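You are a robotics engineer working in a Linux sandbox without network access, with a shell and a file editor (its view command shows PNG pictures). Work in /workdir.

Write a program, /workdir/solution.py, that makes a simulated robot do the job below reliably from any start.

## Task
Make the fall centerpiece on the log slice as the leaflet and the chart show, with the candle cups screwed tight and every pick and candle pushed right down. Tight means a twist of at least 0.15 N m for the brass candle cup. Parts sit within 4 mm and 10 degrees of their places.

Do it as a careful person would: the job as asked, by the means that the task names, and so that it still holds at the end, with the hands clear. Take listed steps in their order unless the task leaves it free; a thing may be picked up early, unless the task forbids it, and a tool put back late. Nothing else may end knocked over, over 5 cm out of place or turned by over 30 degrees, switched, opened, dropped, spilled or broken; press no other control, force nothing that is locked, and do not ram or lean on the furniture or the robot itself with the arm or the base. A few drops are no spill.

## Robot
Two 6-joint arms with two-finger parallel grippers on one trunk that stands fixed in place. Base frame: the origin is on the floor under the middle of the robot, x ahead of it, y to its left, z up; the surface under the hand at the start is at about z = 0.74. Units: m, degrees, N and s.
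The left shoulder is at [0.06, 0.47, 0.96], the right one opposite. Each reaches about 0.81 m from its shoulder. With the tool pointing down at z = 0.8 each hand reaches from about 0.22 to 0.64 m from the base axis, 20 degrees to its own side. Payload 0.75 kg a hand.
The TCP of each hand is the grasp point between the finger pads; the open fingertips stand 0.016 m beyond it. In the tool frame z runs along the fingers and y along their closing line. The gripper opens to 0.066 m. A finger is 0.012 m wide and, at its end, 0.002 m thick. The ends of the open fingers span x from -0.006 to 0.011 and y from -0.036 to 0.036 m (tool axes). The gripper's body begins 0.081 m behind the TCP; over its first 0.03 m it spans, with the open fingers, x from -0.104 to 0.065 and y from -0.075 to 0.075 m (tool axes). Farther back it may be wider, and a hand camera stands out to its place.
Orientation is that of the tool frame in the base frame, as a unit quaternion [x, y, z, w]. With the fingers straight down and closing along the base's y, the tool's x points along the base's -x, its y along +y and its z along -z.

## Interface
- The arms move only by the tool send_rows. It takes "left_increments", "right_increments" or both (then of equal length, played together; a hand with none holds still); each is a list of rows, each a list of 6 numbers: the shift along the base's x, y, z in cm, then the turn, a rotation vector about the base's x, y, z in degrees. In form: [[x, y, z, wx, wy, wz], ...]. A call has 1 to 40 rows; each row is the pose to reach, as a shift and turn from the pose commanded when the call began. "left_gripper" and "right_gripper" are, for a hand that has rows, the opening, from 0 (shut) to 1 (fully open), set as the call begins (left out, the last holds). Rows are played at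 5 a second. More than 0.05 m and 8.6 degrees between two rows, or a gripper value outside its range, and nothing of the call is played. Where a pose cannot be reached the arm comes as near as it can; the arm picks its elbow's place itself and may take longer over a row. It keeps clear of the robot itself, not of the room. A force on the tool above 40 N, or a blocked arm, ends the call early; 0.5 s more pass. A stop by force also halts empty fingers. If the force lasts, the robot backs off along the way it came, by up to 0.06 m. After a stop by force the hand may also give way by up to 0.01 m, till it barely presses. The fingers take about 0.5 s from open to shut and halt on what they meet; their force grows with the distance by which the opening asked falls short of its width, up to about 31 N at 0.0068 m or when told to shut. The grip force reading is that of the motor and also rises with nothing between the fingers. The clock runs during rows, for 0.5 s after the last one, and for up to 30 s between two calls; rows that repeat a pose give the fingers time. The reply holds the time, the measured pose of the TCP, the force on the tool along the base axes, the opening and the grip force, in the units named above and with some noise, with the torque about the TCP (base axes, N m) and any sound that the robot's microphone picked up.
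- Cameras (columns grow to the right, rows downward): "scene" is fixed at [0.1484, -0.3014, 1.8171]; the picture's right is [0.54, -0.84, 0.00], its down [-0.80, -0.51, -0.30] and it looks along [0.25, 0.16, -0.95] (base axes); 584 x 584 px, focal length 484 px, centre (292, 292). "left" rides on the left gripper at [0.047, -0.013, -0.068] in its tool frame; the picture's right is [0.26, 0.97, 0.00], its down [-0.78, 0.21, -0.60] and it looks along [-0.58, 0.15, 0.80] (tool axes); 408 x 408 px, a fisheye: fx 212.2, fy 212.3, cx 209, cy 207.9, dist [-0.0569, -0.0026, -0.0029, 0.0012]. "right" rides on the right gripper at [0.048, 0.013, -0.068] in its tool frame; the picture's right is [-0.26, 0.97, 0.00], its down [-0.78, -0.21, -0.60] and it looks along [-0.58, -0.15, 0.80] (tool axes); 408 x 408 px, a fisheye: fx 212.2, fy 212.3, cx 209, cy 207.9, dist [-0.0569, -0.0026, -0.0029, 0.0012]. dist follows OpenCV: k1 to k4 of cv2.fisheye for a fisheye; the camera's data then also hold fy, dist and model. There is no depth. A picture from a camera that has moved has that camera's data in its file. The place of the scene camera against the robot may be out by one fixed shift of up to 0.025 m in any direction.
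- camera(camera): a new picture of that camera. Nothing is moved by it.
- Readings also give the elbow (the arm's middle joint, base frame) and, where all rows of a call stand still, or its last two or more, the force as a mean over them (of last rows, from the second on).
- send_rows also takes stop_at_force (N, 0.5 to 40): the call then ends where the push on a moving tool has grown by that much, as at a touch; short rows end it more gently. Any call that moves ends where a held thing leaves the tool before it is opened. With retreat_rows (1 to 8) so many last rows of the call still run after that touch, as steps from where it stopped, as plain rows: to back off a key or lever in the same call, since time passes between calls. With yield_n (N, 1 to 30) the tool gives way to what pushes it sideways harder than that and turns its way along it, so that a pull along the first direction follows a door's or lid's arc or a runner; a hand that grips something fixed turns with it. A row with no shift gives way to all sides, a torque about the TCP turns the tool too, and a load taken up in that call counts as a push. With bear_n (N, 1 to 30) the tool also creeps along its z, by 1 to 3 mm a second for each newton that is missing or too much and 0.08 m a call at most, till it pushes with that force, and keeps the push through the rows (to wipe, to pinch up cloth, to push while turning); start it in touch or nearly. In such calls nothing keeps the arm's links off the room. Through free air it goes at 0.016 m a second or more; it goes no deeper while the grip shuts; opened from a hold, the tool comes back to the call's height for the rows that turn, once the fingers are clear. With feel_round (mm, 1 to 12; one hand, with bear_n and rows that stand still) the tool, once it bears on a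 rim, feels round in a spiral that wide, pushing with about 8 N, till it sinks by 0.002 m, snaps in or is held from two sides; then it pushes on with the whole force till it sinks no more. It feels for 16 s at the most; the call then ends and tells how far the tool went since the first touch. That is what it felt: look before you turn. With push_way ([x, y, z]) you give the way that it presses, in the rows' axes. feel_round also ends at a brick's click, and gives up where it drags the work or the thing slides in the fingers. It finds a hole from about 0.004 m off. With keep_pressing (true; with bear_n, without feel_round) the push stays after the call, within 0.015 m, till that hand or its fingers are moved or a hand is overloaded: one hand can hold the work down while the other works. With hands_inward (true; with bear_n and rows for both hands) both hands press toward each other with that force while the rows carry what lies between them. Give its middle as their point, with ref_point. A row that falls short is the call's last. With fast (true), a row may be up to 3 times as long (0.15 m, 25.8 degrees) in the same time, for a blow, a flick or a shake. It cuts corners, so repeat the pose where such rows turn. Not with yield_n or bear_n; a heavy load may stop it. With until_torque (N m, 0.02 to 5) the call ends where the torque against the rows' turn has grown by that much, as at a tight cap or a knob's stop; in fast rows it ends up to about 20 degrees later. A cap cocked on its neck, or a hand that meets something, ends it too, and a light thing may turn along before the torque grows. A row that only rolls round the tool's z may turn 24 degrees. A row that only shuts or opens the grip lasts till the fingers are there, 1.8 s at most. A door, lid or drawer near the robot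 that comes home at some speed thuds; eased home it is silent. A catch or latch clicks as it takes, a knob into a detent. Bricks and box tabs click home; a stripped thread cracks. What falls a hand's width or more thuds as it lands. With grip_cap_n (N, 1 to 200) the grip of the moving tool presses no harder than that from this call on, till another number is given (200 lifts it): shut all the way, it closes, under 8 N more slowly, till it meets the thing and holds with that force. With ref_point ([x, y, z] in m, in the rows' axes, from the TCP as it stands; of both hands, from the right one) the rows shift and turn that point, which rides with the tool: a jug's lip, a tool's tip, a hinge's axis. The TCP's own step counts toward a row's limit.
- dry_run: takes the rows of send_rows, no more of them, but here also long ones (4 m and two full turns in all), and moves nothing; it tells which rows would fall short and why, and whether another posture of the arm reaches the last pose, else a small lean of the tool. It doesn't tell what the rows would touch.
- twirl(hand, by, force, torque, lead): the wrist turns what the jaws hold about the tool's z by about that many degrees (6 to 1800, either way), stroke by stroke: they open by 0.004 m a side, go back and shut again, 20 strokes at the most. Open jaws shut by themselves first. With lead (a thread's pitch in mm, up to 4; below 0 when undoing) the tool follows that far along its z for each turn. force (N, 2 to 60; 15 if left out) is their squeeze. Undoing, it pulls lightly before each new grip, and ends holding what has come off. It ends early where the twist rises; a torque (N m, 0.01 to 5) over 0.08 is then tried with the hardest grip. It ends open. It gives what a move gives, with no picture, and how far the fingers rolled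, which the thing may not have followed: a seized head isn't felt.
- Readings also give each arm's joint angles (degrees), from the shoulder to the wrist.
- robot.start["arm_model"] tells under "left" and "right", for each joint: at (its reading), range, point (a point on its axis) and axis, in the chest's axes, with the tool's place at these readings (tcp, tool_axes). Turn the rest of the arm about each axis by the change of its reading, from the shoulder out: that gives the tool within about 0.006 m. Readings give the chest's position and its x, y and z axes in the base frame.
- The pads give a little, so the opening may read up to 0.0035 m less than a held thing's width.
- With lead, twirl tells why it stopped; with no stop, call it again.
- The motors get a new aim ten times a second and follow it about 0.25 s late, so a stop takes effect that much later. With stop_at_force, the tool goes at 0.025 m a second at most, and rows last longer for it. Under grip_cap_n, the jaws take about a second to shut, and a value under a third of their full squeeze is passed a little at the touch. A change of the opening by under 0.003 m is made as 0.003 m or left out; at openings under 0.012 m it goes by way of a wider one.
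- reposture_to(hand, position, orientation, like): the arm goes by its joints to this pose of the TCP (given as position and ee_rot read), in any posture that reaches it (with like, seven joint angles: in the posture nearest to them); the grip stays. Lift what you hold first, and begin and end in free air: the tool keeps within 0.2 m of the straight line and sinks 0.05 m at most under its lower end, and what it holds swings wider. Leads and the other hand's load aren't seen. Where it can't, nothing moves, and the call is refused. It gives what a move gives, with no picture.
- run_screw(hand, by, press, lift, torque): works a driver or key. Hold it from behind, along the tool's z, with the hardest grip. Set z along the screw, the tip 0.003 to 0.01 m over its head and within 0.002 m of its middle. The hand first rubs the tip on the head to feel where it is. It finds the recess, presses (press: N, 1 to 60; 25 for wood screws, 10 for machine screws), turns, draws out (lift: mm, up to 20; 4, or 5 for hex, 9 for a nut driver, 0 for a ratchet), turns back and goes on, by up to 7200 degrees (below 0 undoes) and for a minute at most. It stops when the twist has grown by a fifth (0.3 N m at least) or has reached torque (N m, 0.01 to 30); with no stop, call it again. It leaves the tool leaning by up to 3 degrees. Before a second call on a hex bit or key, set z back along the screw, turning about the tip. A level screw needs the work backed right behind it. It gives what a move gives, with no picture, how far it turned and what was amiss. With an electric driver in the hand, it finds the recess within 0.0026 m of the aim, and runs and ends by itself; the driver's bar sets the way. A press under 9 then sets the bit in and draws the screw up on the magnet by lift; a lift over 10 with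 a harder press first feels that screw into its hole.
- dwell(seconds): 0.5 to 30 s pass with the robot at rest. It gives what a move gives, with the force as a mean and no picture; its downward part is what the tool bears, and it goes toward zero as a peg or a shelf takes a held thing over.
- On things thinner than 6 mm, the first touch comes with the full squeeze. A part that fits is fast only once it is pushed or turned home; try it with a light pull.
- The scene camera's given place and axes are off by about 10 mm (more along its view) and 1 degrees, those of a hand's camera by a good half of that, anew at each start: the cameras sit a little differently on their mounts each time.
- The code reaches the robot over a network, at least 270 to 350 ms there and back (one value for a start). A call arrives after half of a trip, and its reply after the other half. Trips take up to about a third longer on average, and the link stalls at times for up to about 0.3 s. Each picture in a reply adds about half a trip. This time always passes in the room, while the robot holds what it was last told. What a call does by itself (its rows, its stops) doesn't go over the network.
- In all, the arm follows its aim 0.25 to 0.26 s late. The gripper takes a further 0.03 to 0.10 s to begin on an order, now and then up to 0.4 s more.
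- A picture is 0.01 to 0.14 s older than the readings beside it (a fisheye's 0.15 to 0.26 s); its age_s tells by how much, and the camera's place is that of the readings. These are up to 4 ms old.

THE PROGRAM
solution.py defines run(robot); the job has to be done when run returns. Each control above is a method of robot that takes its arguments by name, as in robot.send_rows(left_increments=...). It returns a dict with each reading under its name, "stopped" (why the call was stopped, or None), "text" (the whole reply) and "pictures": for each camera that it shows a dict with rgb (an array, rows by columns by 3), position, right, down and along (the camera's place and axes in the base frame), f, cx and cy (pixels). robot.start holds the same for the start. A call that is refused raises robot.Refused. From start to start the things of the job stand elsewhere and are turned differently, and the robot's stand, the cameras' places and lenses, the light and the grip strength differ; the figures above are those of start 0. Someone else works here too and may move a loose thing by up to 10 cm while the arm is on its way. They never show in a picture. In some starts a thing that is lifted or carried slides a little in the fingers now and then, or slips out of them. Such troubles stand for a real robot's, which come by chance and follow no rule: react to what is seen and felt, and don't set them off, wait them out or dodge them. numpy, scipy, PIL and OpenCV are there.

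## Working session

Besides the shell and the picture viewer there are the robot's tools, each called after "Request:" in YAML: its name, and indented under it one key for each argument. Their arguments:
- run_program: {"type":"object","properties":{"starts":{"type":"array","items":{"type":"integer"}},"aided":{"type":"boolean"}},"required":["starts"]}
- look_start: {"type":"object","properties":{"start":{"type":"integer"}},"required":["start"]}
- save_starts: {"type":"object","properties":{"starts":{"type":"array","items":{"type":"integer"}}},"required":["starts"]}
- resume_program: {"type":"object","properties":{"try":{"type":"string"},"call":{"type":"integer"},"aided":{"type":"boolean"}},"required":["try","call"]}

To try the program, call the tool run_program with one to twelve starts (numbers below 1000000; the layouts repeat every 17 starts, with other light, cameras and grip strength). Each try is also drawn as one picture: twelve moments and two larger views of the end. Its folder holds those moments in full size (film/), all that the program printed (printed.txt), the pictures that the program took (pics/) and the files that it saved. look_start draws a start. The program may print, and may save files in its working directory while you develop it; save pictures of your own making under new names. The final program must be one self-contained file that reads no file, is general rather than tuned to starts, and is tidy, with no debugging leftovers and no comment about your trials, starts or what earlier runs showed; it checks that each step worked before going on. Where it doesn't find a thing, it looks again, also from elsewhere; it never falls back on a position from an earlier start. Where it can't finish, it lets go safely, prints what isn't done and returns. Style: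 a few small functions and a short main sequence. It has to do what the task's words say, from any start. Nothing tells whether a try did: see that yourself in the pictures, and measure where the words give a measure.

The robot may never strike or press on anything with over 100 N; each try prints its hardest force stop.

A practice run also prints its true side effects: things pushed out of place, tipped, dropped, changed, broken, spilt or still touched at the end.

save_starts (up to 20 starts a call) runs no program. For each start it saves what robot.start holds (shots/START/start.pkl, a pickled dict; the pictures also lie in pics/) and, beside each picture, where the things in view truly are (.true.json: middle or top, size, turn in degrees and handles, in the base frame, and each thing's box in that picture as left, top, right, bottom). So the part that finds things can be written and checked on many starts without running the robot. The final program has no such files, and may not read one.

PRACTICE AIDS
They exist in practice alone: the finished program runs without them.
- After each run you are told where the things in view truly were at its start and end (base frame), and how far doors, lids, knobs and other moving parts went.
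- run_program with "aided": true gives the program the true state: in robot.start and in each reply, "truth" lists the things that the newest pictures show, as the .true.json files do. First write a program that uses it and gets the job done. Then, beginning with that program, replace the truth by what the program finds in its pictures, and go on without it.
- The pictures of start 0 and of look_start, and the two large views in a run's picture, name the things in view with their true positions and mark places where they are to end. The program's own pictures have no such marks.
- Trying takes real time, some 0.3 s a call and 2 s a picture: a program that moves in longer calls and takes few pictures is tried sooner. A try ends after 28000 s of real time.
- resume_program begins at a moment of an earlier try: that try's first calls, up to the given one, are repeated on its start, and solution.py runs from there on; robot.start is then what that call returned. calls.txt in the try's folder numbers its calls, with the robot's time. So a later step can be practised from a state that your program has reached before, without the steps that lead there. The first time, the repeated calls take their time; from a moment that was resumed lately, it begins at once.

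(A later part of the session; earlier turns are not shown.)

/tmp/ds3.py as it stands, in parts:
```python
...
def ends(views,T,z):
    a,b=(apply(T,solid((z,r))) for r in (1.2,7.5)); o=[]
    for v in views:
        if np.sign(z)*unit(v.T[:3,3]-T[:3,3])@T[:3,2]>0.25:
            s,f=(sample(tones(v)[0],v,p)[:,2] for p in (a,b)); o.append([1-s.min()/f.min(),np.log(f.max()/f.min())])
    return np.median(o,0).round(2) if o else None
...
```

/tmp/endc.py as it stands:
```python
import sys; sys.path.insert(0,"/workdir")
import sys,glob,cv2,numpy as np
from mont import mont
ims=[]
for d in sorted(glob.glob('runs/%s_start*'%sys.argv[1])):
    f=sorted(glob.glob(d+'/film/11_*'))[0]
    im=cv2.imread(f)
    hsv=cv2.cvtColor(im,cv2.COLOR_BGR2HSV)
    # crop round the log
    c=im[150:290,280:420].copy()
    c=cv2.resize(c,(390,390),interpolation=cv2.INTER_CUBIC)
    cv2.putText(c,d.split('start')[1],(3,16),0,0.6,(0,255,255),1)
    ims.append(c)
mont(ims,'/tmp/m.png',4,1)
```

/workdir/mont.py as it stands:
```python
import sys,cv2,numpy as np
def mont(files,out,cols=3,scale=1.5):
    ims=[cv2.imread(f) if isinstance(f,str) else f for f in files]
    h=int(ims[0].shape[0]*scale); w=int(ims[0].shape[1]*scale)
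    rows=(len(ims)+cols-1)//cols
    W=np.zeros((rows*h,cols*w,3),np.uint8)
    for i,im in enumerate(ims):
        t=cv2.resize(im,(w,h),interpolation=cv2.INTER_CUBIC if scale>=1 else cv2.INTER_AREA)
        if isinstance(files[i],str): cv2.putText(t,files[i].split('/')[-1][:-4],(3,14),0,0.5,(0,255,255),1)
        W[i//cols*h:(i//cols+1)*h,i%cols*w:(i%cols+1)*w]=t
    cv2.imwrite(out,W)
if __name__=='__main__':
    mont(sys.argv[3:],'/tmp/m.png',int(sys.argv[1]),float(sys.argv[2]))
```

Request:
run_program:
  starts: [444,445,446,447,448,449,451,453,458,459,460,469]
  aided: false

```text
start 444: the program ran to its end; ended at 4978 s after 2228 calls; force stops 0; side effects: none; picture: runs/061_start444/film.png
truly, at the start (base frame, m): drilled log slice middle [0.342, -0.114, 0.76], turned -84.0 degrees; green hydrangea pick middle [0.4, -0.348, 0.783], turned -90.0 degrees; orange pumpkin pick middle [0.4, -0.42, 0.782], turned -43.0 degrees; red rose pick middle [0.4, -0.569, 0.753], turned 159.0 degrees; pine cone pick middle [0.327, -0.346, 0.787], turned 51.0 degrees; orange pumpkin pick middle [0.25, -0.521, 0.757], turned -108.0 degrees; white rose pick middle [0.33, -0.421, 0.777], turned 145.0 degrees; white rose pick middle [0.33, 0.098, 0.777], turned -168.0 degrees; orange pumpkin pick middle [0.418, 0.319, 0.774], turned -148.0 degrees; pine cone pick middle [0.4, 0.097, 0.787], turned -74.0 degrees; red rose pick middle [0.23, 0.249, 0.753], turned 91.0 degrees; orange pumpkin pick middle [0.328, 0.17, 0.782], turned 20.0 degrees; green hydrangea pick middle [0.4, 0.17, 0.783], turned 67.0 degrees; little chalk sign middle [0.471, 0.17, 0.782], turned -90.0 degrees; yellow taper candle middle [0.472, -0.42, 0.807], turned -90.0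 degrees; yellow taper candle middle [0.472, 0.098, 0.807], turned -90.0 degrees
truly, at the end (base frame, m): drilled log slice middle [0.342, -0.115, 0.76], turned -83.0 degrees; green hydrangea pick middle [0.46, -0.128, 0.787], turned -175.0 degrees; orange pumpkin pick middle [0.442, -0.182, 0.786], turned -127.0 degrees; red rose pick middle [0.398, -0.221, 0.781], turned 44.0 degrees; pine cone pick middle [0.347, -0.235, 0.791], turned 38.0 degrees; orange pumpkin pick middle [0.292, -0.226, 0.786], turned -173.0 degrees; white rose pick middle [0.25, -0.191, 0.781], turned 144.0 degrees; white rose pick middle [0.233, -0.062, 0.781], turned -110.0 degrees; orange pumpkin pick middle [0.268, -0.02, 0.786], turned 129.0 degrees; pine cone pick middle [0.318, 0.001, 0.791], turned -123.0 degrees; red rose pick middle [0.373, 0.003, 0.781], turned -91.0 degrees; orange pumpkin pick middle [0.424, -0.027, 0.786], turned 84.0 degrees; green hydrangea pick middle [0.452, -0.073, 0.787], turned -78.0 degrees; little chalk sign middle [0.222, -0.129, 0.785], turned -84.0 degrees; yellow taper candle middle [0.325, -0.154, 0.844], turned -173.0 degrees; yellow taper candle middle [0.384, -0.111, 0.844], turned 156.0 degrees
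Looking again, as the red rose is not where it was.
Looking again, as the fingers met something beside the red rose.
The centerpiece is done.

start 445: the program ran to its end; ended at 4384 s after 1936 calls; force stops 0; side effects: none; picture: runs/061_start445/film.png
truly, at the start (base frame, m): drilled log slice middle [0.375, -0.057, 0.76], turned -90.0 degrees; green hydrangea pick middle [0.45, -0.298, 0.783], turned -90.0 degrees; orange pumpkin pick middle [0.45, -0.37, 0.782], turned -43.0 degrees; red rose pick middle [0.448, -0.442, 0.777], turned 4.0 degrees; pine cone pick middle [0.377, -0.297, 0.787], turned 51.0 degrees; orange pumpkin pick middle [0.375, -0.473, 0.774], turned 161.0 degrees; white rose pick middle [0.379, -0.371, 0.777], turned 145.0 degrees; white rose pick middle [0.38, 0.148, 0.777], turned -168.0 degrees; orange pumpkin pick middle [0.45, 0.292, 0.782], turned -121.0 degrees; pine cone pick middle [0.451, 0.147, 0.787], turned -74.0 degrees; red rose pick middle [0.313, 0.332, 0.753], turned -69.0 degrees; orange pumpkin pick middle [0.378, 0.22, 0.782], turned 20.0 degrees; green hydrangea pick middle [0.45, 0.22, 0.783], turned 67.0 degrees; little chalk sign middle [0.521, 0.22, 0.782], turned -90.0 degrees; yellow taper candle middle [0.522, -0.37, 0.807], turned -90.0 degrees; yellow taper candle middle [0.522, 0.148, 0.807], turned -90.0 degrees
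truly, at the end (base frame, m): drilled log slice middle [0.375, -0.057, 0.76], turned -91.0 degrees; green hydrangea pick middle [0.491, -0.085, 0.787], turned 137.0 degrees; orange pumpkin pick middle [0.465, -0.135, 0.786], turned -134.0 degrees; red rose pick middle [0.42, -0.166, 0.781], turned -83.0 degrees; pine cone pick middle [0.367, -0.177, 0.791], turned 21.0 degrees; orange pumpkin pick middle [0.313, -0.161, 0.786], turned 71.0 degrees; white rose pick middle [0.275, -0.12, 0.781], turned 166.0 degrees; white rose pick middle [0.274, 0.01, 0.781], turned -138.0 degrees; orange pumpkin pick middle [0.315, 0.046, 0.786], turned 149.0 degrees; pine cone pick middle [0.369, 0.062, 0.791], turned -144.0 degrees; red rose pick middle [0.425, 0.052, 0.781], turned 172.0 degrees; orange pumpkin pick middle [0.467, 0.019, 0.786], turned 89.0 degrees; green hydrangea pick middle [0.492, -0.031, 0.787], turned -92.0 degrees; little chalk sign middle [0.255, -0.056, 0.785], turned -91.0 degrees; yellow taper candle middle [0.354, -0.093, 0.844], turned -179.0 degrees; yellow taper candle middle [0.417, -0.058, 0.844], turned -70.0 degrees
Looking again, as the candle cup did not come up with the hand.
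Looking again, as the hydrangea did not stay in its place.
The centerpiece is done.

start 446: the program ran to its end; ended at 4662 s after 2119 calls; force stops 0; side effects: none; picture: runs/061_start446/film.png
truly, at the start (base frame, m): drilled log slice middle [0.459, -0.131, 0.76], turned -89.0 degrees; green hydrangea pick middle [0.55, -0.348, 0.783], turned -90.0 degrees; orange pumpkin pick middle [0.55, -0.42, 0.782], turned -43.0 degrees; red rose pick middle [0.591, -0.558, 0.753], turned -16.0 degrees; pine cone pick middle [0.477, -0.346, 0.787], turned 51.0 degrees; orange pumpkin pick middle [0.542, -0.583, 0.774], turned -23.0 degrees; white rose pick middle [0.48, -0.421, 0.777], turned 145.0 degrees; white rose pick middle [0.48, 0.098, 0.777], turned -168.0 degrees; orange pumpkin pick middle [0.596, 0.302, 0.774], turned 39.0 degrees; pine cone pick middle [0.55, 0.097, 0.787], turned -74.0 degrees; red rose pick middle [0.387, 0.231, 0.753], turned 152.0 degrees; orange pumpkin pick middle [0.429, 0.188, 0.757], turned -21.0 degrees; green hydrangea pick middle [0.55, 0.17, 0.783], turned 67.0 degrees; little chalk sign middle [0.621, 0.17, 0.782], turned -90.0 degrees; yellow taper candle middle [0.622, -0.42, 0.807], turned -90.0 degrees; yellow taper candle middle [0.622, 0.098, 0.807], turned -90.0 degrees
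truly, at the end (base frame, m): drilled log slice middle [0.459, -0.131, 0.76], turned -89.0 degrees; green hydrangea pick middle [0.577, -0.157, 0.787], turned -178.0 degrees; orange pumpkin pick middle [0.553, -0.207, 0.786], turned -132.0 degrees; red rose pick middle [0.507, -0.239, 0.781], turned -77.0 degrees; pine cone pick middle [0.453, -0.253, 0.791], turned -29.0 degrees; orange pumpkin pick middle [0.4, -0.236, 0.786], turned -112.0 degrees; white rose pick middle [0.36, -0.199, 0.781], turned 105.0 degrees; white rose pick middle [0.357, -0.072, 0.781], turned 92.0 degrees; orange pumpkin pick middle [0.395, -0.03, 0.786], turned 21.0 degrees; pine cone pick middle [0.448, -0.012, 0.791], turned -44.0 degrees; red rose pick middle [0.505, -0.019, 0.781], turned 168.0 degrees; orange pumpkin pick middle [0.548, -0.051, 0.786], turned 142.0 degrees; green hydrangea pick middle [0.574, -0.099, 0.787], turned 150.0 degrees; little chalk sign middle [0.34, -0.134, 0.785], turned -89.0 degrees; yellow taper candle middle [0.439, -0.168, 0.844], turned -180.0 degrees; yellow taper candle middle [0.501, -0.13, 0.844], turned 150.0 degrees
The centerpiece is done.

start 447: the program ran to its end; ended at 4475 s after 2031 calls; force stops 0; side effects: none; picture: runs/061_start447/film.png
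truly, at the start (base frame, m): drilled log slice middle [0.376, -0.015, 0.76], turned -96.0 degrees; green hydrangea pick middle [0.4, -0.248, 0.783], turned -90.0 degrees; orange pumpkin pick middle [0.4, -0.32, 0.782], turned -43.0 degrees; red rose pick middle [0.398, -0.392, 0.777], turned 4.0 degrees; pine cone pick middle [0.327, -0.247, 0.787], turned 51.0 degrees; orange pumpkin pick middle [0.303, -0.455, 0.774], turned 121.0 degrees; white rose pick middle [0.329, -0.321, 0.777], turned 145.0 degrees; white rose pick middle [0.33, 0.198, 0.777], turned -168.0 degrees; orange pumpkin pick middle [0.4, 0.342, 0.782], turned -121.0 degrees; pine cone pick middle [0.401, 0.197, 0.787], turned -74.0 degrees; red rose pick middle [0.208, 0.388, 0.753], turned 47.0 degrees; orange pumpkin pick middle [0.328, 0.27, 0.782], turned 20.0 degrees; green hydrangea pick middle [0.4, 0.27, 0.783], turned 67.0 degrees; little chalk sign middle [0.471, 0.27, 0.782], turned -90.0 degrees; yellow taper candle middle [0.472, -0.32, 0.807], turned -90.0 degrees; yellow taper candle middle [0.472, 0.198, 0.807], turned -90.0 degrees
truly, at the end (base frame, m): drilled log slice middle [0.375, -0.017, 0.76], turned -96.0 degrees; green hydrangea pick middle [0.488, -0.056, 0.787], turned -34.0 degrees; orange pumpkin pick middle [0.459, -0.104, 0.786], turned -139.0 degrees; red rose pick middle [0.41, -0.129, 0.781], turned -92.0 degrees; pine cone pick middle [0.355, -0.136, 0.791], turned -46.0 degrees; orange pumpkin pick middle [0.304, -0.113, 0.786], turned 25.0 degrees; white rose pick middle [0.27, -0.071, 0.781], turned 149.0 degrees; white rose pick middle [0.282, 0.057, 0.781], turned -154.0 degrees; orange pumpkin pick middle [0.323, 0.091, 0.786], turned 146.0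 degrees; pine cone pick middle [0.379, 0.102, 0.791], turned -121.0 degrees; red rose pick middle [0.429, 0.087, 0.781], turned 17.0 degrees; orange pumpkin pick middle [0.474, 0.051, 0.786], turned -44.0 degrees; green hydrangea pick middle [0.495, 0.001, 0.787], turned -97.0 degrees; little chalk sign middle [0.256, -0.006, 0.785], turned -95.0 degrees; yellow taper candle middle [0.35, -0.051, 0.844], turned 168.0 degrees; yellow taper candle middle [0.417, -0.021, 0.844], turned 55.0 degrees
The centerpiece is done.

start 448: the program ran to its end; ended at 5436 s after 2547 calls; force stops 0; side effects: none; picture: runs/061_start448/film.png
truly, at the start (base frame, m): drilled log slice middle [0.382, -0.018, 0.76], turned -94.0 degrees; green hydrangea pick middle [0.4, -0.248, 0.783], turned -90.0 degrees; orange pumpkin pick middle [0.4, -0.32, 0.782], turned -43.0 degrees; red rose pick middle [0.424, -0.451, 0.753], turned -59.0 degrees; pine cone pick middle [0.327, -0.246, 0.787], turned 51.0 degrees; orange pumpkin pick middle [0.328, -0.392, 0.782], turned 98.0 degrees; white rose pick middle [0.33, -0.321, 0.777], turned 145.0 degrees; white rose pick middle [0.33, 0.198, 0.777], turned -168.0 degrees; orange pumpkin pick middle [0.427, 0.398, 0.774], turned -166.0 degrees; pine cone pick middle [0.4, 0.197, 0.787], turned -74.0 degrees; red rose pick middle [0.339, 0.382, 0.769], turned 164.0 degrees; orange pumpkin pick middle [0.328, 0.27, 0.782], turned 20.0 degrees; green hydrangea pick middle [0.4, 0.27, 0.783], turned 67.0 degrees; little chalk sign middle [0.471, 0.27, 0.782], turned -90.0 degrees; yellow taper candle middle [0.472, -0.32, 0.807], turned -90.0 degrees; yellow taper candle middle [0.472, 0.198, 0.807], turned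 -90.0 degrees
truly, at the end (base frame, m): drilled log slice middle [0.38, -0.035, 0.76], turned -99.0 degrees; green hydrangea pick middle [0.491, -0.081, 0.787], turned 121.0 degrees; orange pumpkin pick middle [0.301, -0.126, 0.786], turned 35.0 degrees; red rose pick middle [0.41, -0.152, 0.781], turned 178.0 degrees; pine cone pick middle [0.351, -0.153, 0.791], turned -49.0 degrees; orange pumpkin pick middle [0.458, -0.126, 0.786], turned -1.0 degrees; white rose pick middle [0.269, -0.083, 0.781], turned 45.0 degrees; white rose pick middle [0.292, 0.046, 0.781], turned -156.0 degrees; orange pumpkin pick middle [0.336, 0.076, 0.786], turned 95.0 degrees; pine cone pick middle [0.391, 0.085, 0.791], turned -135.0 degrees; red rose pick middle [0.444, 0.067, 0.781], turned -173.0 degrees; orange pumpkin pick middle [0.484, 0.027, 0.786], turned 79.0 degrees; green hydrangea pick middle [0.501, -0.026, 0.787], turned 102.0 degrees; little chalk sign middle [0.263, -0.016, 0.786], turned -99.0 degrees; yellow taper candle middle [0.353, -0.067, 0.844], turned 166.0 degrees; yellow taper candle middle [0.422, -0.042, 0.844], turned 171.0 degrees
Looking again, as the pumpkin does not go into its place.
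Looking again, as the hydrangea did not stay in its place.
The centerpiece is done.

start 449: the program ran to its end; ended at 4138 s after 1851 calls; force stops 0; side effects: none; picture: runs/061_start449/film.png
truly, at the start (base frame, m): drilled log slice middle [0.43, 0.032, 0.76], turned -92.0 degrees; green hydrangea pick middle [0.5, -0.198, 0.783], turned -90.0 degrees; orange pumpkin pick middle [0.5, -0.27, 0.782], turned -43.0 degrees; red rose pick middle [0.549, -0.391, 0.766], turned -21.0 degrees; pine cone pick middle [0.427, -0.197, 0.787], turned 51.0 degrees; orange pumpkin pick middle [0.346, -0.523, 0.764], turned 96.0 degrees; white rose pick middle [0.429, -0.271, 0.777], turned 145.0 degrees; white rose pick middle [0.43, 0.248, 0.777], turned -168.0 degrees; orange pumpkin pick middle [0.51, 0.428, 0.774], turned 147.0 degrees; pine cone pick middle [0.501, 0.247, 0.787], turned -74.0 degrees; red rose pick middle [0.426, 0.393, 0.777], turned -27.0 degrees; orange pumpkin pick middle [0.428, 0.32, 0.782], turned 20.0 degrees; green hydrangea pick middle [0.5, 0.32, 0.783], turned 67.0 degrees; little chalk sign middle [0.571, 0.32, 0.782], turned -90.0 degrees; yellow taper candle middle [0.572, -0.27, 0.807], turned -90.0 degrees; yellow taper candle middle [0.572, 0.248, 0.807], turned -90.0 degrees
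truly, at the end (base frame, m): drilled log slice middle [0.429, 0.033, 0.76], turned -92.0 degrees; green hydrangea pick middle [0.546, 0.001, 0.787], turned -32.0 degrees; orange pumpkin pick middle [0.518, -0.048, 0.786], turned -35.0 degrees; red rose pick middle [0.471, -0.079, 0.781], turned -111.0 degrees; pine cone pick middle [0.417, -0.087, 0.791], turned -21.0 degrees; orange pumpkin pick middle [0.364, -0.067, 0.786], turned -99.0 degrees; white rose pick middle [0.326, -0.026, 0.781], turned 172.0 degrees; white rose pick middle [0.332, 0.1, 0.781], turned -169.0 degrees; orange pumpkin pick middle [0.372, 0.138, 0.786], turned 56.0 degrees; pine cone pick middle [0.424, 0.154, 0.791], turned -86.0 degrees; red rose pick middle [0.479, 0.144, 0.781], turned -118.0 degrees; orange pumpkin pick middle [0.523, 0.108, 0.786], turned -41.0 degrees; green hydrangea pick middle [0.547, 0.056, 0.787], turned 75.0 degrees; little chalk sign middle [0.309, 0.038, 0.785], turned -92.0 degrees; yellow taper candle middle [0.406, -0.002, 0.844], turned -123.0 degrees; yellow taper candle middle [0.471, 0.032, 0.844], turned 177.0 degrees
The centerpiece is done.

start 451: the program ran to its end; ended at 4646 s after 2136 calls; force stops 0; side effects: none; picture: runs/061_start451/film.png
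truly, at the start (base frame, m): drilled log slice middle [0.491, -0.022, 0.76], turned -94.0 degrees; green hydrangea pick middle [0.55, -0.248, 0.783], turned -90.0 degrees; orange pumpkin pick middle [0.55, -0.32, 0.782], turned -43.0 degrees; red rose pick middle [0.607, -0.454, 0.753], turned -93.0 degrees; pine cone pick middle [0.477, -0.246, 0.787], turned 51.0 degrees; orange pumpkin pick middle [0.439, -0.405, 0.774], turned -39.0 degrees; white rose pick middle [0.48, -0.321, 0.777], turned 145.0 degrees; white rose pick middle [0.48, 0.198, 0.777], turned -168.0 degrees; orange pumpkin pick middle [0.606, 0.424, 0.774], turned 160.0 degrees; pine cone pick middle [0.55, 0.197, 0.787], turned -74.0 degrees; red rose pick middle [0.4, 0.378, 0.753], turned 57.0 degrees; orange pumpkin pick middle [0.478, 0.27, 0.782], turned 20.0 degrees; green hydrangea pick middle [0.55, 0.27, 0.783], turned 67.0 degrees; little chalk sign middle [0.621, 0.27, 0.782], turned -90.0 degrees; yellow taper candle middle [0.622, -0.32, 0.807], turned -90.0 degrees; yellow taper candle middle [0.622, 0.198, 0.807], turned -90.0 degrees
truly, at the end (base frame, m): drilled log slice middle [0.49, -0.022, 0.76], turned -94.0 degrees; green hydrangea pick middle [0.605, -0.057, 0.787], turned -33.0 degrees; orange pumpkin pick middle [0.576, -0.106, 0.786], turned -57.0 degrees; red rose pick middle [0.528, -0.134, 0.781], turned -80.0 degrees; pine cone pick middle [0.474, -0.14, 0.791], turned -43.0 degrees; orange pumpkin pick middle [0.421, -0.12, 0.786], turned -134.0 degrees; white rose pick middle [0.385, -0.079, 0.781], turned 130.0 degrees; white rose pick middle [0.394, 0.05, 0.781], turned -151.0 degrees; orange pumpkin pick middle [0.436, 0.085, 0.786], turned 67.0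 degrees; pine cone pick middle [0.489, 0.098, 0.791], turned 104.0 degrees; red rose pick middle [0.542, 0.084, 0.781], turned 30.0 degrees; orange pumpkin pick middle [0.587, 0.051, 0.786], turned -82.0 degrees; green hydrangea pick middle [0.608, -0.004, 0.787], turned 83.0 degrees; little chalk sign middle [0.37, -0.013, 0.785], turned -94.0 degrees; yellow taper candle middle [0.466, -0.056, 0.844], turned -84.0 degrees; yellow taper candle middle [0.532, -0.025, 0.844], turned -125.0 degrees
Looking again, as the red rose is not in the fingers.
The centerpiece is done.

start 453: the program ran to its end; ended at 4680 s after 2027 calls; force stops 0; side effects: none; picture: runs/061_start453/film.png
truly, at the start (base frame, m): drilled log slice middle [0.382, -0.08, 0.76], turned -89.0 degrees; green hydrangea pick middle [0.45, -0.298, 0.783], turned -90.0 degrees; orange pumpkin pick middle [0.45, -0.37, 0.782], turned -43.0 degrees; red rose pick middle [0.445, -0.522, 0.753], turned 68.0 degrees; pine cone pick middle [0.377, -0.297, 0.787], turned 51.0 degrees; orange pumpkin pick middle [0.324, -0.459, 0.757], turned 16.0 degrees; white rose pick middle [0.379, -0.371, 0.777], turned 145.0 degrees; white rose pick middle [0.38, 0.148, 0.777], turned -168.0 degrees; orange pumpkin pick middle [0.467, 0.346, 0.774], turned -37.0 degrees; pine cone pick middle [0.451, 0.147, 0.787], turned -74.0 degrees; red rose pick middle [0.284, 0.369, 0.753], turned -5.0 degrees; orange pumpkin pick middle [0.337, 0.236, 0.774], turned -112.0 degrees; green hydrangea pick middle [0.45, 0.22, 0.783], turned 67.0 degrees; little chalk sign middle [0.521, 0.22, 0.782], turned -90.0 degrees; yellow taper candle middle [0.522, -0.37, 0.807], turned -90.0 degrees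; yellow taper candle middle [0.522, 0.148, 0.807], turned -90.0 degrees
truly, at the end (base frame, m): drilled log slice middle [0.382, -0.082, 0.76], turned -89.0 degrees; green hydrangea pick middle [0.5, -0.107, 0.787], turned 179.0 degrees; orange pumpkin pick middle [0.475, -0.158, 0.786], turned -132.0 degrees; red rose pick middle [0.429, -0.193, 0.781], turned 6.0 degrees; pine cone pick middle [0.376, -0.202, 0.791], turned -37.0 degrees; orange pumpkin pick middle [0.322, -0.185, 0.786], turned -55.0 degrees; white rose pick middle [0.281, -0.149, 0.781], turned 60.0 degrees; white rose pick middle [0.281, -0.022, 0.781], turned 105.0 degrees; orange pumpkin pick middle [0.319, 0.019, 0.786], turned -126.0 degrees; pine cone pick middle [0.373, 0.037, 0.791], turned -113.0 degrees; red rose pick middle [0.425, 0.031, 0.781], turned -63.0 degrees; orange pumpkin pick middle [0.473, -0.003, 0.786], turned 9.0 degrees; green hydrangea pick middle [0.498, -0.053, 0.787], turned 111.0 degrees; little chalk sign middle [0.262, -0.084, 0.785], turned -89.0 degrees; yellow taper candle middle [0.362, -0.118, 0.844], turned -164.0 degrees; yellow taper candle middle [0.424, -0.081, 0.844], turned -88.0 degrees
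Looking again, as the hydrangea did not stay in its place.
The centerpiece is done.

start 458: the program ran to its end; ended at 4318 s after 1931 calls; force stops 0; side effects: none; picture: runs/061_start458/film.png
truly, at the start (base frame, m): drilled log slice middle [0.457, -0.07, 0.76], turned -85.0 degrees; green hydrangea pick middle [0.5, -0.298, 0.783], turned -90.0 degrees; orange pumpkin pick middle [0.5, -0.37, 0.782], turned -43.0 degrees; red rose pick middle [0.498, -0.442, 0.777], turned 4.0 degrees; pine cone pick middle [0.427, -0.297, 0.787], turned 51.0 degrees; orange pumpkin pick middle [0.404, -0.483, 0.774], turned 128.0 degrees; white rose pick middle [0.429, -0.371, 0.777], turned 145.0 degrees; white rose pick middle [0.43, 0.148, 0.777], turned -168.0 degrees; orange pumpkin pick middle [0.511, 0.356, 0.757], turned 159.0 degrees; pine cone pick middle [0.501, 0.147, 0.787], turned -74.0 degrees; red rose pick middle [0.401, 0.338, 0.753], turned 90.0 degrees; orange pumpkin pick middle [0.428, 0.22, 0.782], turned 20.0 degrees; green hydrangea pick middle [0.5, 0.22, 0.783], turned 67.0 degrees; little chalk sign middle [0.571, 0.22, 0.782], turned -90.0 degrees; yellow taper candle middle [0.572, -0.37, 0.807], turned -90.0 degrees; yellow taper candle middle [0.572, 0.148, 0.807], turned -90.0 degrees
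truly, at the end (base frame, m): drilled log slice middle [0.454, -0.072, 0.76], turned -86.0 degrees; green hydrangea pick middle [0.572, -0.091, 0.787], turned 163.0 degrees; orange pumpkin pick middle [0.551, -0.144, 0.786], turned -30.0 degrees; red rose pick middle [0.507, -0.176, 0.781], turned -78.0 degrees; pine cone pick middle [0.452, -0.192, 0.791], turned 14.0 degrees; orange pumpkin pick middle [0.4, -0.178, 0.786], turned 42.0 degrees; white rose pick middle [0.359, -0.141, 0.781], turned 158.0 degrees; white rose pick middle [0.349, -0.012, 0.781], turned -133.0 degrees; orange pumpkin pick middle [0.386, 0.027, 0.786], turned 50.0 degrees; pine cone pick middle [0.436, 0.046, 0.791], turned 54.0 degrees; red rose pick middle [0.493, 0.043, 0.781], turned -80.0 degrees; orange pumpkin pick middle [0.54, 0.012, 0.786], turned -87.0 degrees; green hydrangea pick middle [0.567, -0.035, 0.787], turned -177.0 degrees; little chalk sign middle [0.334, -0.08, 0.785], turned -86.0 degrees; yellow taper candle middle [0.436, -0.109, 0.844], turned -176.0 degrees; yellow taper candle middle [0.497, -0.069, 0.844], turned -57.0 degrees
The centerpiece is done.

start 459: the program ran to its end; ended at 4175 s after 1820 calls; force stops 0; side effects: none; picture: runs/061_start459/film.png
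truly, at the start (base frame, m): drilled log slice middle [0.369, -0.123, 0.76], turned -94.0 degrees; green hydrangea pick middle [0.4, -0.348, 0.783], turned -90.0 degrees; orange pumpkin pick middle [0.4, -0.42, 0.782], turned -43.0 degrees; red rose pick middle [0.398, -0.492, 0.777], turned 4.0 degrees; pine cone pick middle [0.327, -0.347, 0.787], turned 51.0 degrees; orange pumpkin pick middle [0.287, -0.5, 0.774], turned 1.0 degrees; white rose pick middle [0.329, -0.421, 0.777], turned 145.0 degrees; white rose pick middle [0.33, 0.098, 0.777], turned -168.0 degrees; orange pumpkin pick middle [0.508, 0.307, 0.774], turned 43.0 degrees; pine cone pick middle [0.4, 0.097, 0.787], turned -74.0 degrees; red rose pick middle [0.241, 0.294, 0.753], turned 104.0 degrees; orange pumpkin pick middle [0.328, 0.17, 0.782], turned 20.0 degrees; green hydrangea pick middle [0.4, 0.17, 0.783], turned 67.0 degrees; little chalk sign middle [0.471, 0.17, 0.782], turned -90.0 degrees; yellow taper candle middle [0.472, -0.42, 0.807], turned -90.0 degrees; yellow taper candle middle [0.472, 0.098, 0.807], turned -90.0 degrees
truly, at the end (base frame, m): drilled log slice middle [0.368, -0.125, 0.76], turned -95.0 degrees; green hydrangea pick middle [0.482, -0.162, 0.787], turned -74.0 degrees; orange pumpkin pick middle [0.453, -0.21, 0.786], turned -138.0 degrees; red rose pick middle [0.405, -0.237, 0.781], turned -59.0 degrees; pine cone pick middle [0.349, -0.242, 0.791], turned 104.0 degrees; orange pumpkin pick middle [0.299, -0.223, 0.786], turned -83.0 degrees; white rose pick middle [0.261, -0.182, 0.781], turned 52.0 degrees; white rose pick middle [0.274, -0.053, 0.781], turned -169.0 degrees; orange pumpkin pick middle [0.315, -0.016, 0.786], turned -19.0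 degrees; pine cone pick middle [0.368, -0.005, 0.791], turned -87.0 degrees; red rose pick middle [0.421, -0.019, 0.781], turned -15.0 degrees; orange pumpkin pick middle [0.466, -0.055, 0.786], turned -115.0 degrees; green hydrangea pick middle [0.486, -0.105, 0.787], turned 23.0 degrees; little chalk sign middle [0.249, -0.115, 0.785], turned -94.0 degrees; yellow taper candle middle [0.344, -0.159, 0.844], turned 176.0 degrees; yellow taper candle middle [0.41, -0.128, 0.844], turned 165.0 degrees
The centerpiece is done.

start 460: the program ran to its end; ended at 4948 s after 2276 calls; force stops 0; side effects: none; picture: runs/061_start460/film.png
truly, at the start (base frame, m): drilled log slice middle [0.487, -0.07, 0.76], turned -89.0 degrees; green hydrangea pick middle [0.55, -0.298, 0.783], turned -90.0 degrees; orange pumpkin pick middle [0.55, -0.37, 0.782], turned -43.0 degrees; red rose pick middle [0.592, -0.502, 0.753], turned -51.0 degrees; pine cone pick middle [0.346, -0.206, 0.762], turned 40.0 degrees; orange pumpkin pick middle [0.431, -0.479, 0.774], turned -178.0 degrees; white rose pick middle [0.479, -0.371, 0.777], turned 145.0 degrees; white rose pick middle [0.48, 0.148, 0.777], turned -168.0 degrees; orange pumpkin pick middle [0.54, 0.335, 0.774], turned -86.0 degrees; pine cone pick middle [0.551, 0.147, 0.787], turned -74.0 degrees; red rose pick middle [0.335, 0.288, 0.753], turned 139.0 degrees; orange pumpkin pick middle [0.478, 0.22, 0.782], turned 20.0 degrees; green hydrangea pick middle [0.55, 0.22, 0.783], turned 67.0 degrees; little chalk sign middle [0.621, 0.22, 0.782], turned -90.0 degrees; yellow taper candle middle [0.622, -0.37, 0.807], turned -90.0 degrees; yellow taper candle middle [0.622, 0.148, 0.807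], turned -90.0 degrees
truly, at the end (base frame, m): drilled log slice middle [0.485, -0.071, 0.76], turned -89.0 degrees; green hydrangea pick middle [0.601, -0.099, 0.787], turned 61.0 degrees; orange pumpkin pick middle [0.578, -0.148, 0.786], turned -93.0 degrees; red rose pick middle [0.535, -0.18, 0.781], turned -160.0 degrees; pine cone pick middle [0.479, -0.191, 0.791], turned 97.0 degrees; orange pumpkin pick middle [0.425, -0.174, 0.786], turned 92.0 degrees; white rose pick middle [0.386, -0.136, 0.781], turned 156.0 degrees; white rose pick middle [0.382, -0.006, 0.781], turned -100.0 degrees; orange pumpkin pick middle [0.422, 0.031, 0.786], turned 54.0 degrees; pine cone pick middle [0.476, 0.047, 0.791], turned -73.0 degrees; red rose pick middle [0.53, 0.04, 0.781], turned 164.0 degrees; orange pumpkin pick middle [0.575, 0.008, 0.786], turned -80.0 degrees; green hydrangea pick middle [0.603, -0.043, 0.787], turned 15.0 degrees; little chalk sign middle [0.366, -0.073, 0.786], turned -89.0 degrees; yellow taper candle middle [0.464, -0.107, 0.844], turned -176.0 degrees; yellow taper candle middle [0.527, -0.071, 0.844], turned -160.0 degrees
The centerpiece is done.

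start 469: the program ran to its end; ended at 4305 s after 1966 calls; force stops 0; side effects: none; picture: runs/061_start469/film.png
truly, at the start (base frame, m): drilled log slice middle [0.484, -0.074, 0.76], turned -89.0 degrees; green hydrangea pick middle [0.55, -0.298, 0.783], turned -90.0 degrees; orange pumpkin pick middle [0.55, -0.37, 0.782], turned -43.0 degrees; red rose pick middle [0.622, -0.535, 0.753], turned 64.0 degrees; pine cone pick middle [0.43, -0.235, 0.769], turned 124.0 degrees; orange pumpkin pick middle [0.463, -0.475, 0.774], turned -105.0 degrees; white rose pick middle [0.479, -0.371, 0.777], turned 145.0 degrees; white rose pick middle [0.48, 0.148, 0.777], turned -168.0 degrees; orange pumpkin pick middle [0.559, 0.326, 0.774], turned -152.0 degrees; pine cone pick middle [0.551, 0.147, 0.787], turned -74.0 degrees; red rose pick middle [0.476, 0.293, 0.777], turned -27.0 degrees; orange pumpkin pick middle [0.478, 0.22, 0.782], turned 20.0 degrees; green hydrangea pick middle [0.55, 0.22, 0.783], turned 67.0 degrees; little chalk sign middle [0.621, 0.22, 0.782], turned -90.0 degrees; yellow taper candle middle [0.622, -0.37, 0.807], turned -90.0 degrees; yellow taper candle middle [0.622, 0.148, 0.807], turned -90.0 degrees
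truly, at the end (base frame, m): drilled log slice middle [0.483, -0.075, 0.76], turned -89.0 degrees; green hydrangea pick middle [0.6, -0.101, 0.787], turned 59.0 degrees; orange pumpkin pick middle [0.576, -0.151, 0.786], turned 28.0 degrees; red rose pick middle [0.529, -0.185, 0.781], turned -42.0 degrees; pine cone pick middle [0.477, -0.195, 0.791], turned 66.0 degrees; orange pumpkin pick middle [0.422, -0.177, 0.786], turned 165.0 degrees; white rose pick middle [0.381, -0.142, 0.781], turned 55.0 degrees; white rose pick middle [0.378, -0.012, 0.781], turned -52.0 degrees; orange pumpkin pick middle [0.419, 0.027, 0.786], turned 120.0 degrees; pine cone pick middle [0.473, 0.045, 0.791], turned -65.0 degrees; red rose pick middle [0.527, 0.034, 0.781], turned 68.0 degrees; orange pumpkin pick middle [0.574, 0.004, 0.786], turned -79.0 degrees; green hydrangea pick middle [0.598, -0.044, 0.787], turned 147.0 degrees; little chalk sign middle [0.363, -0.077, 0.785], turned -89.0 degrees; yellow taper candle middle [0.463, -0.111, 0.844], turned 179.0 degrees; yellow taper candle middle [0.525, -0.075, 0.844], turned -141.0 degrees
The centerpiece is done.
```

```bash
cd /workdir && cmp solution.py keep/final_060.py && cmp solution.py runs/061_start444/solution.py && echo "solution.py is the tested file"; python3 /tmp/endc.py 061; python3 - <<'EOF'
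import cv2
a=cv2.imread('/tmp/m.png'); cv2.imwrite('/tmp/ends.png',cv2.resize(a,None,fx=0.7,fy=0.7,interpolation=cv2.INTER_AREA))
EOF
f=""; for d in runs/061_start*; do f="$f $(ls $d/pics/*.png | sort -V | tail -1)"; done; python3 mont.py 6 0.55 $f
```

```text
solution.py is the tested file
```

View /tmp/ends.png

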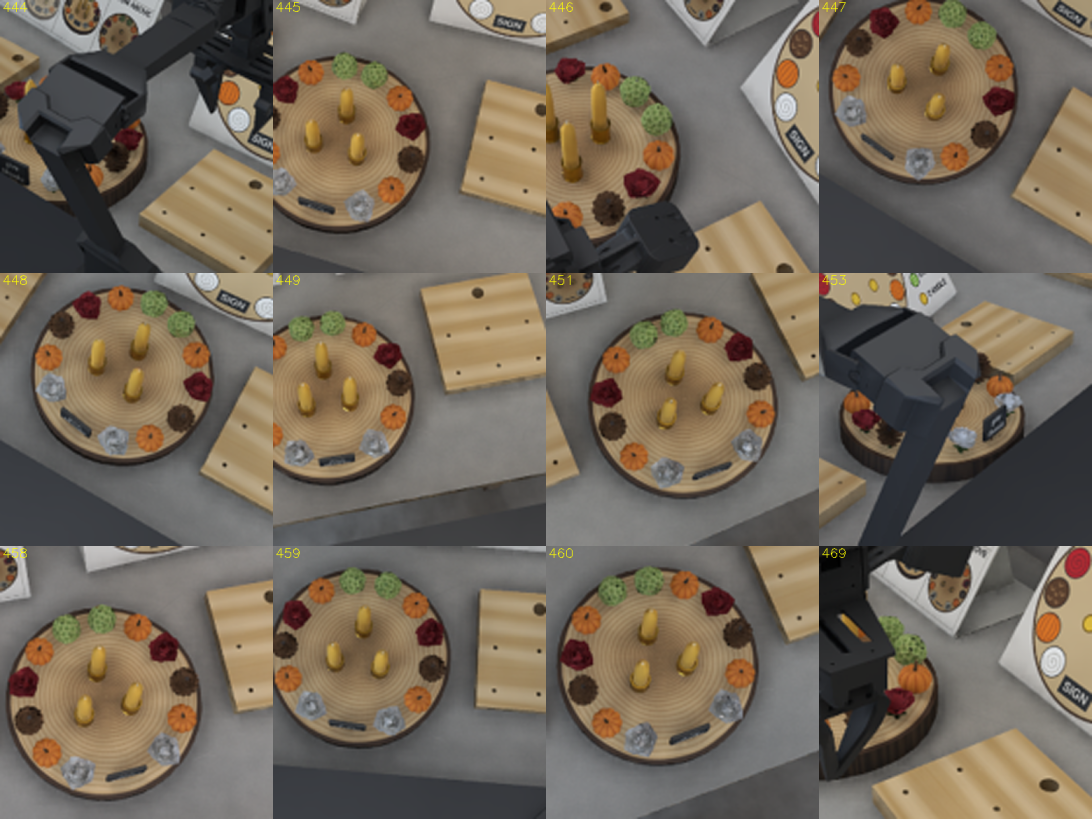

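View /tmp/m.png

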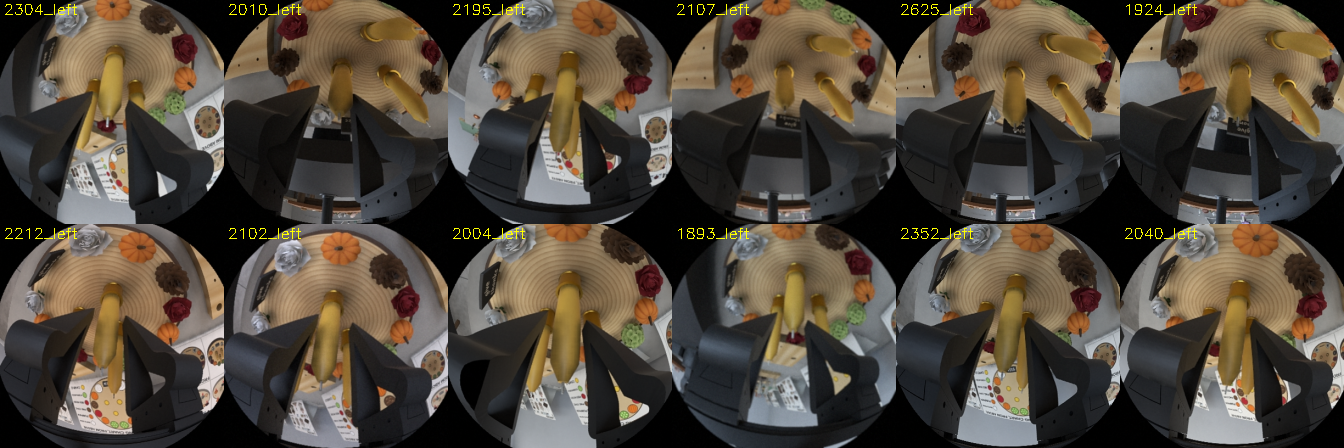

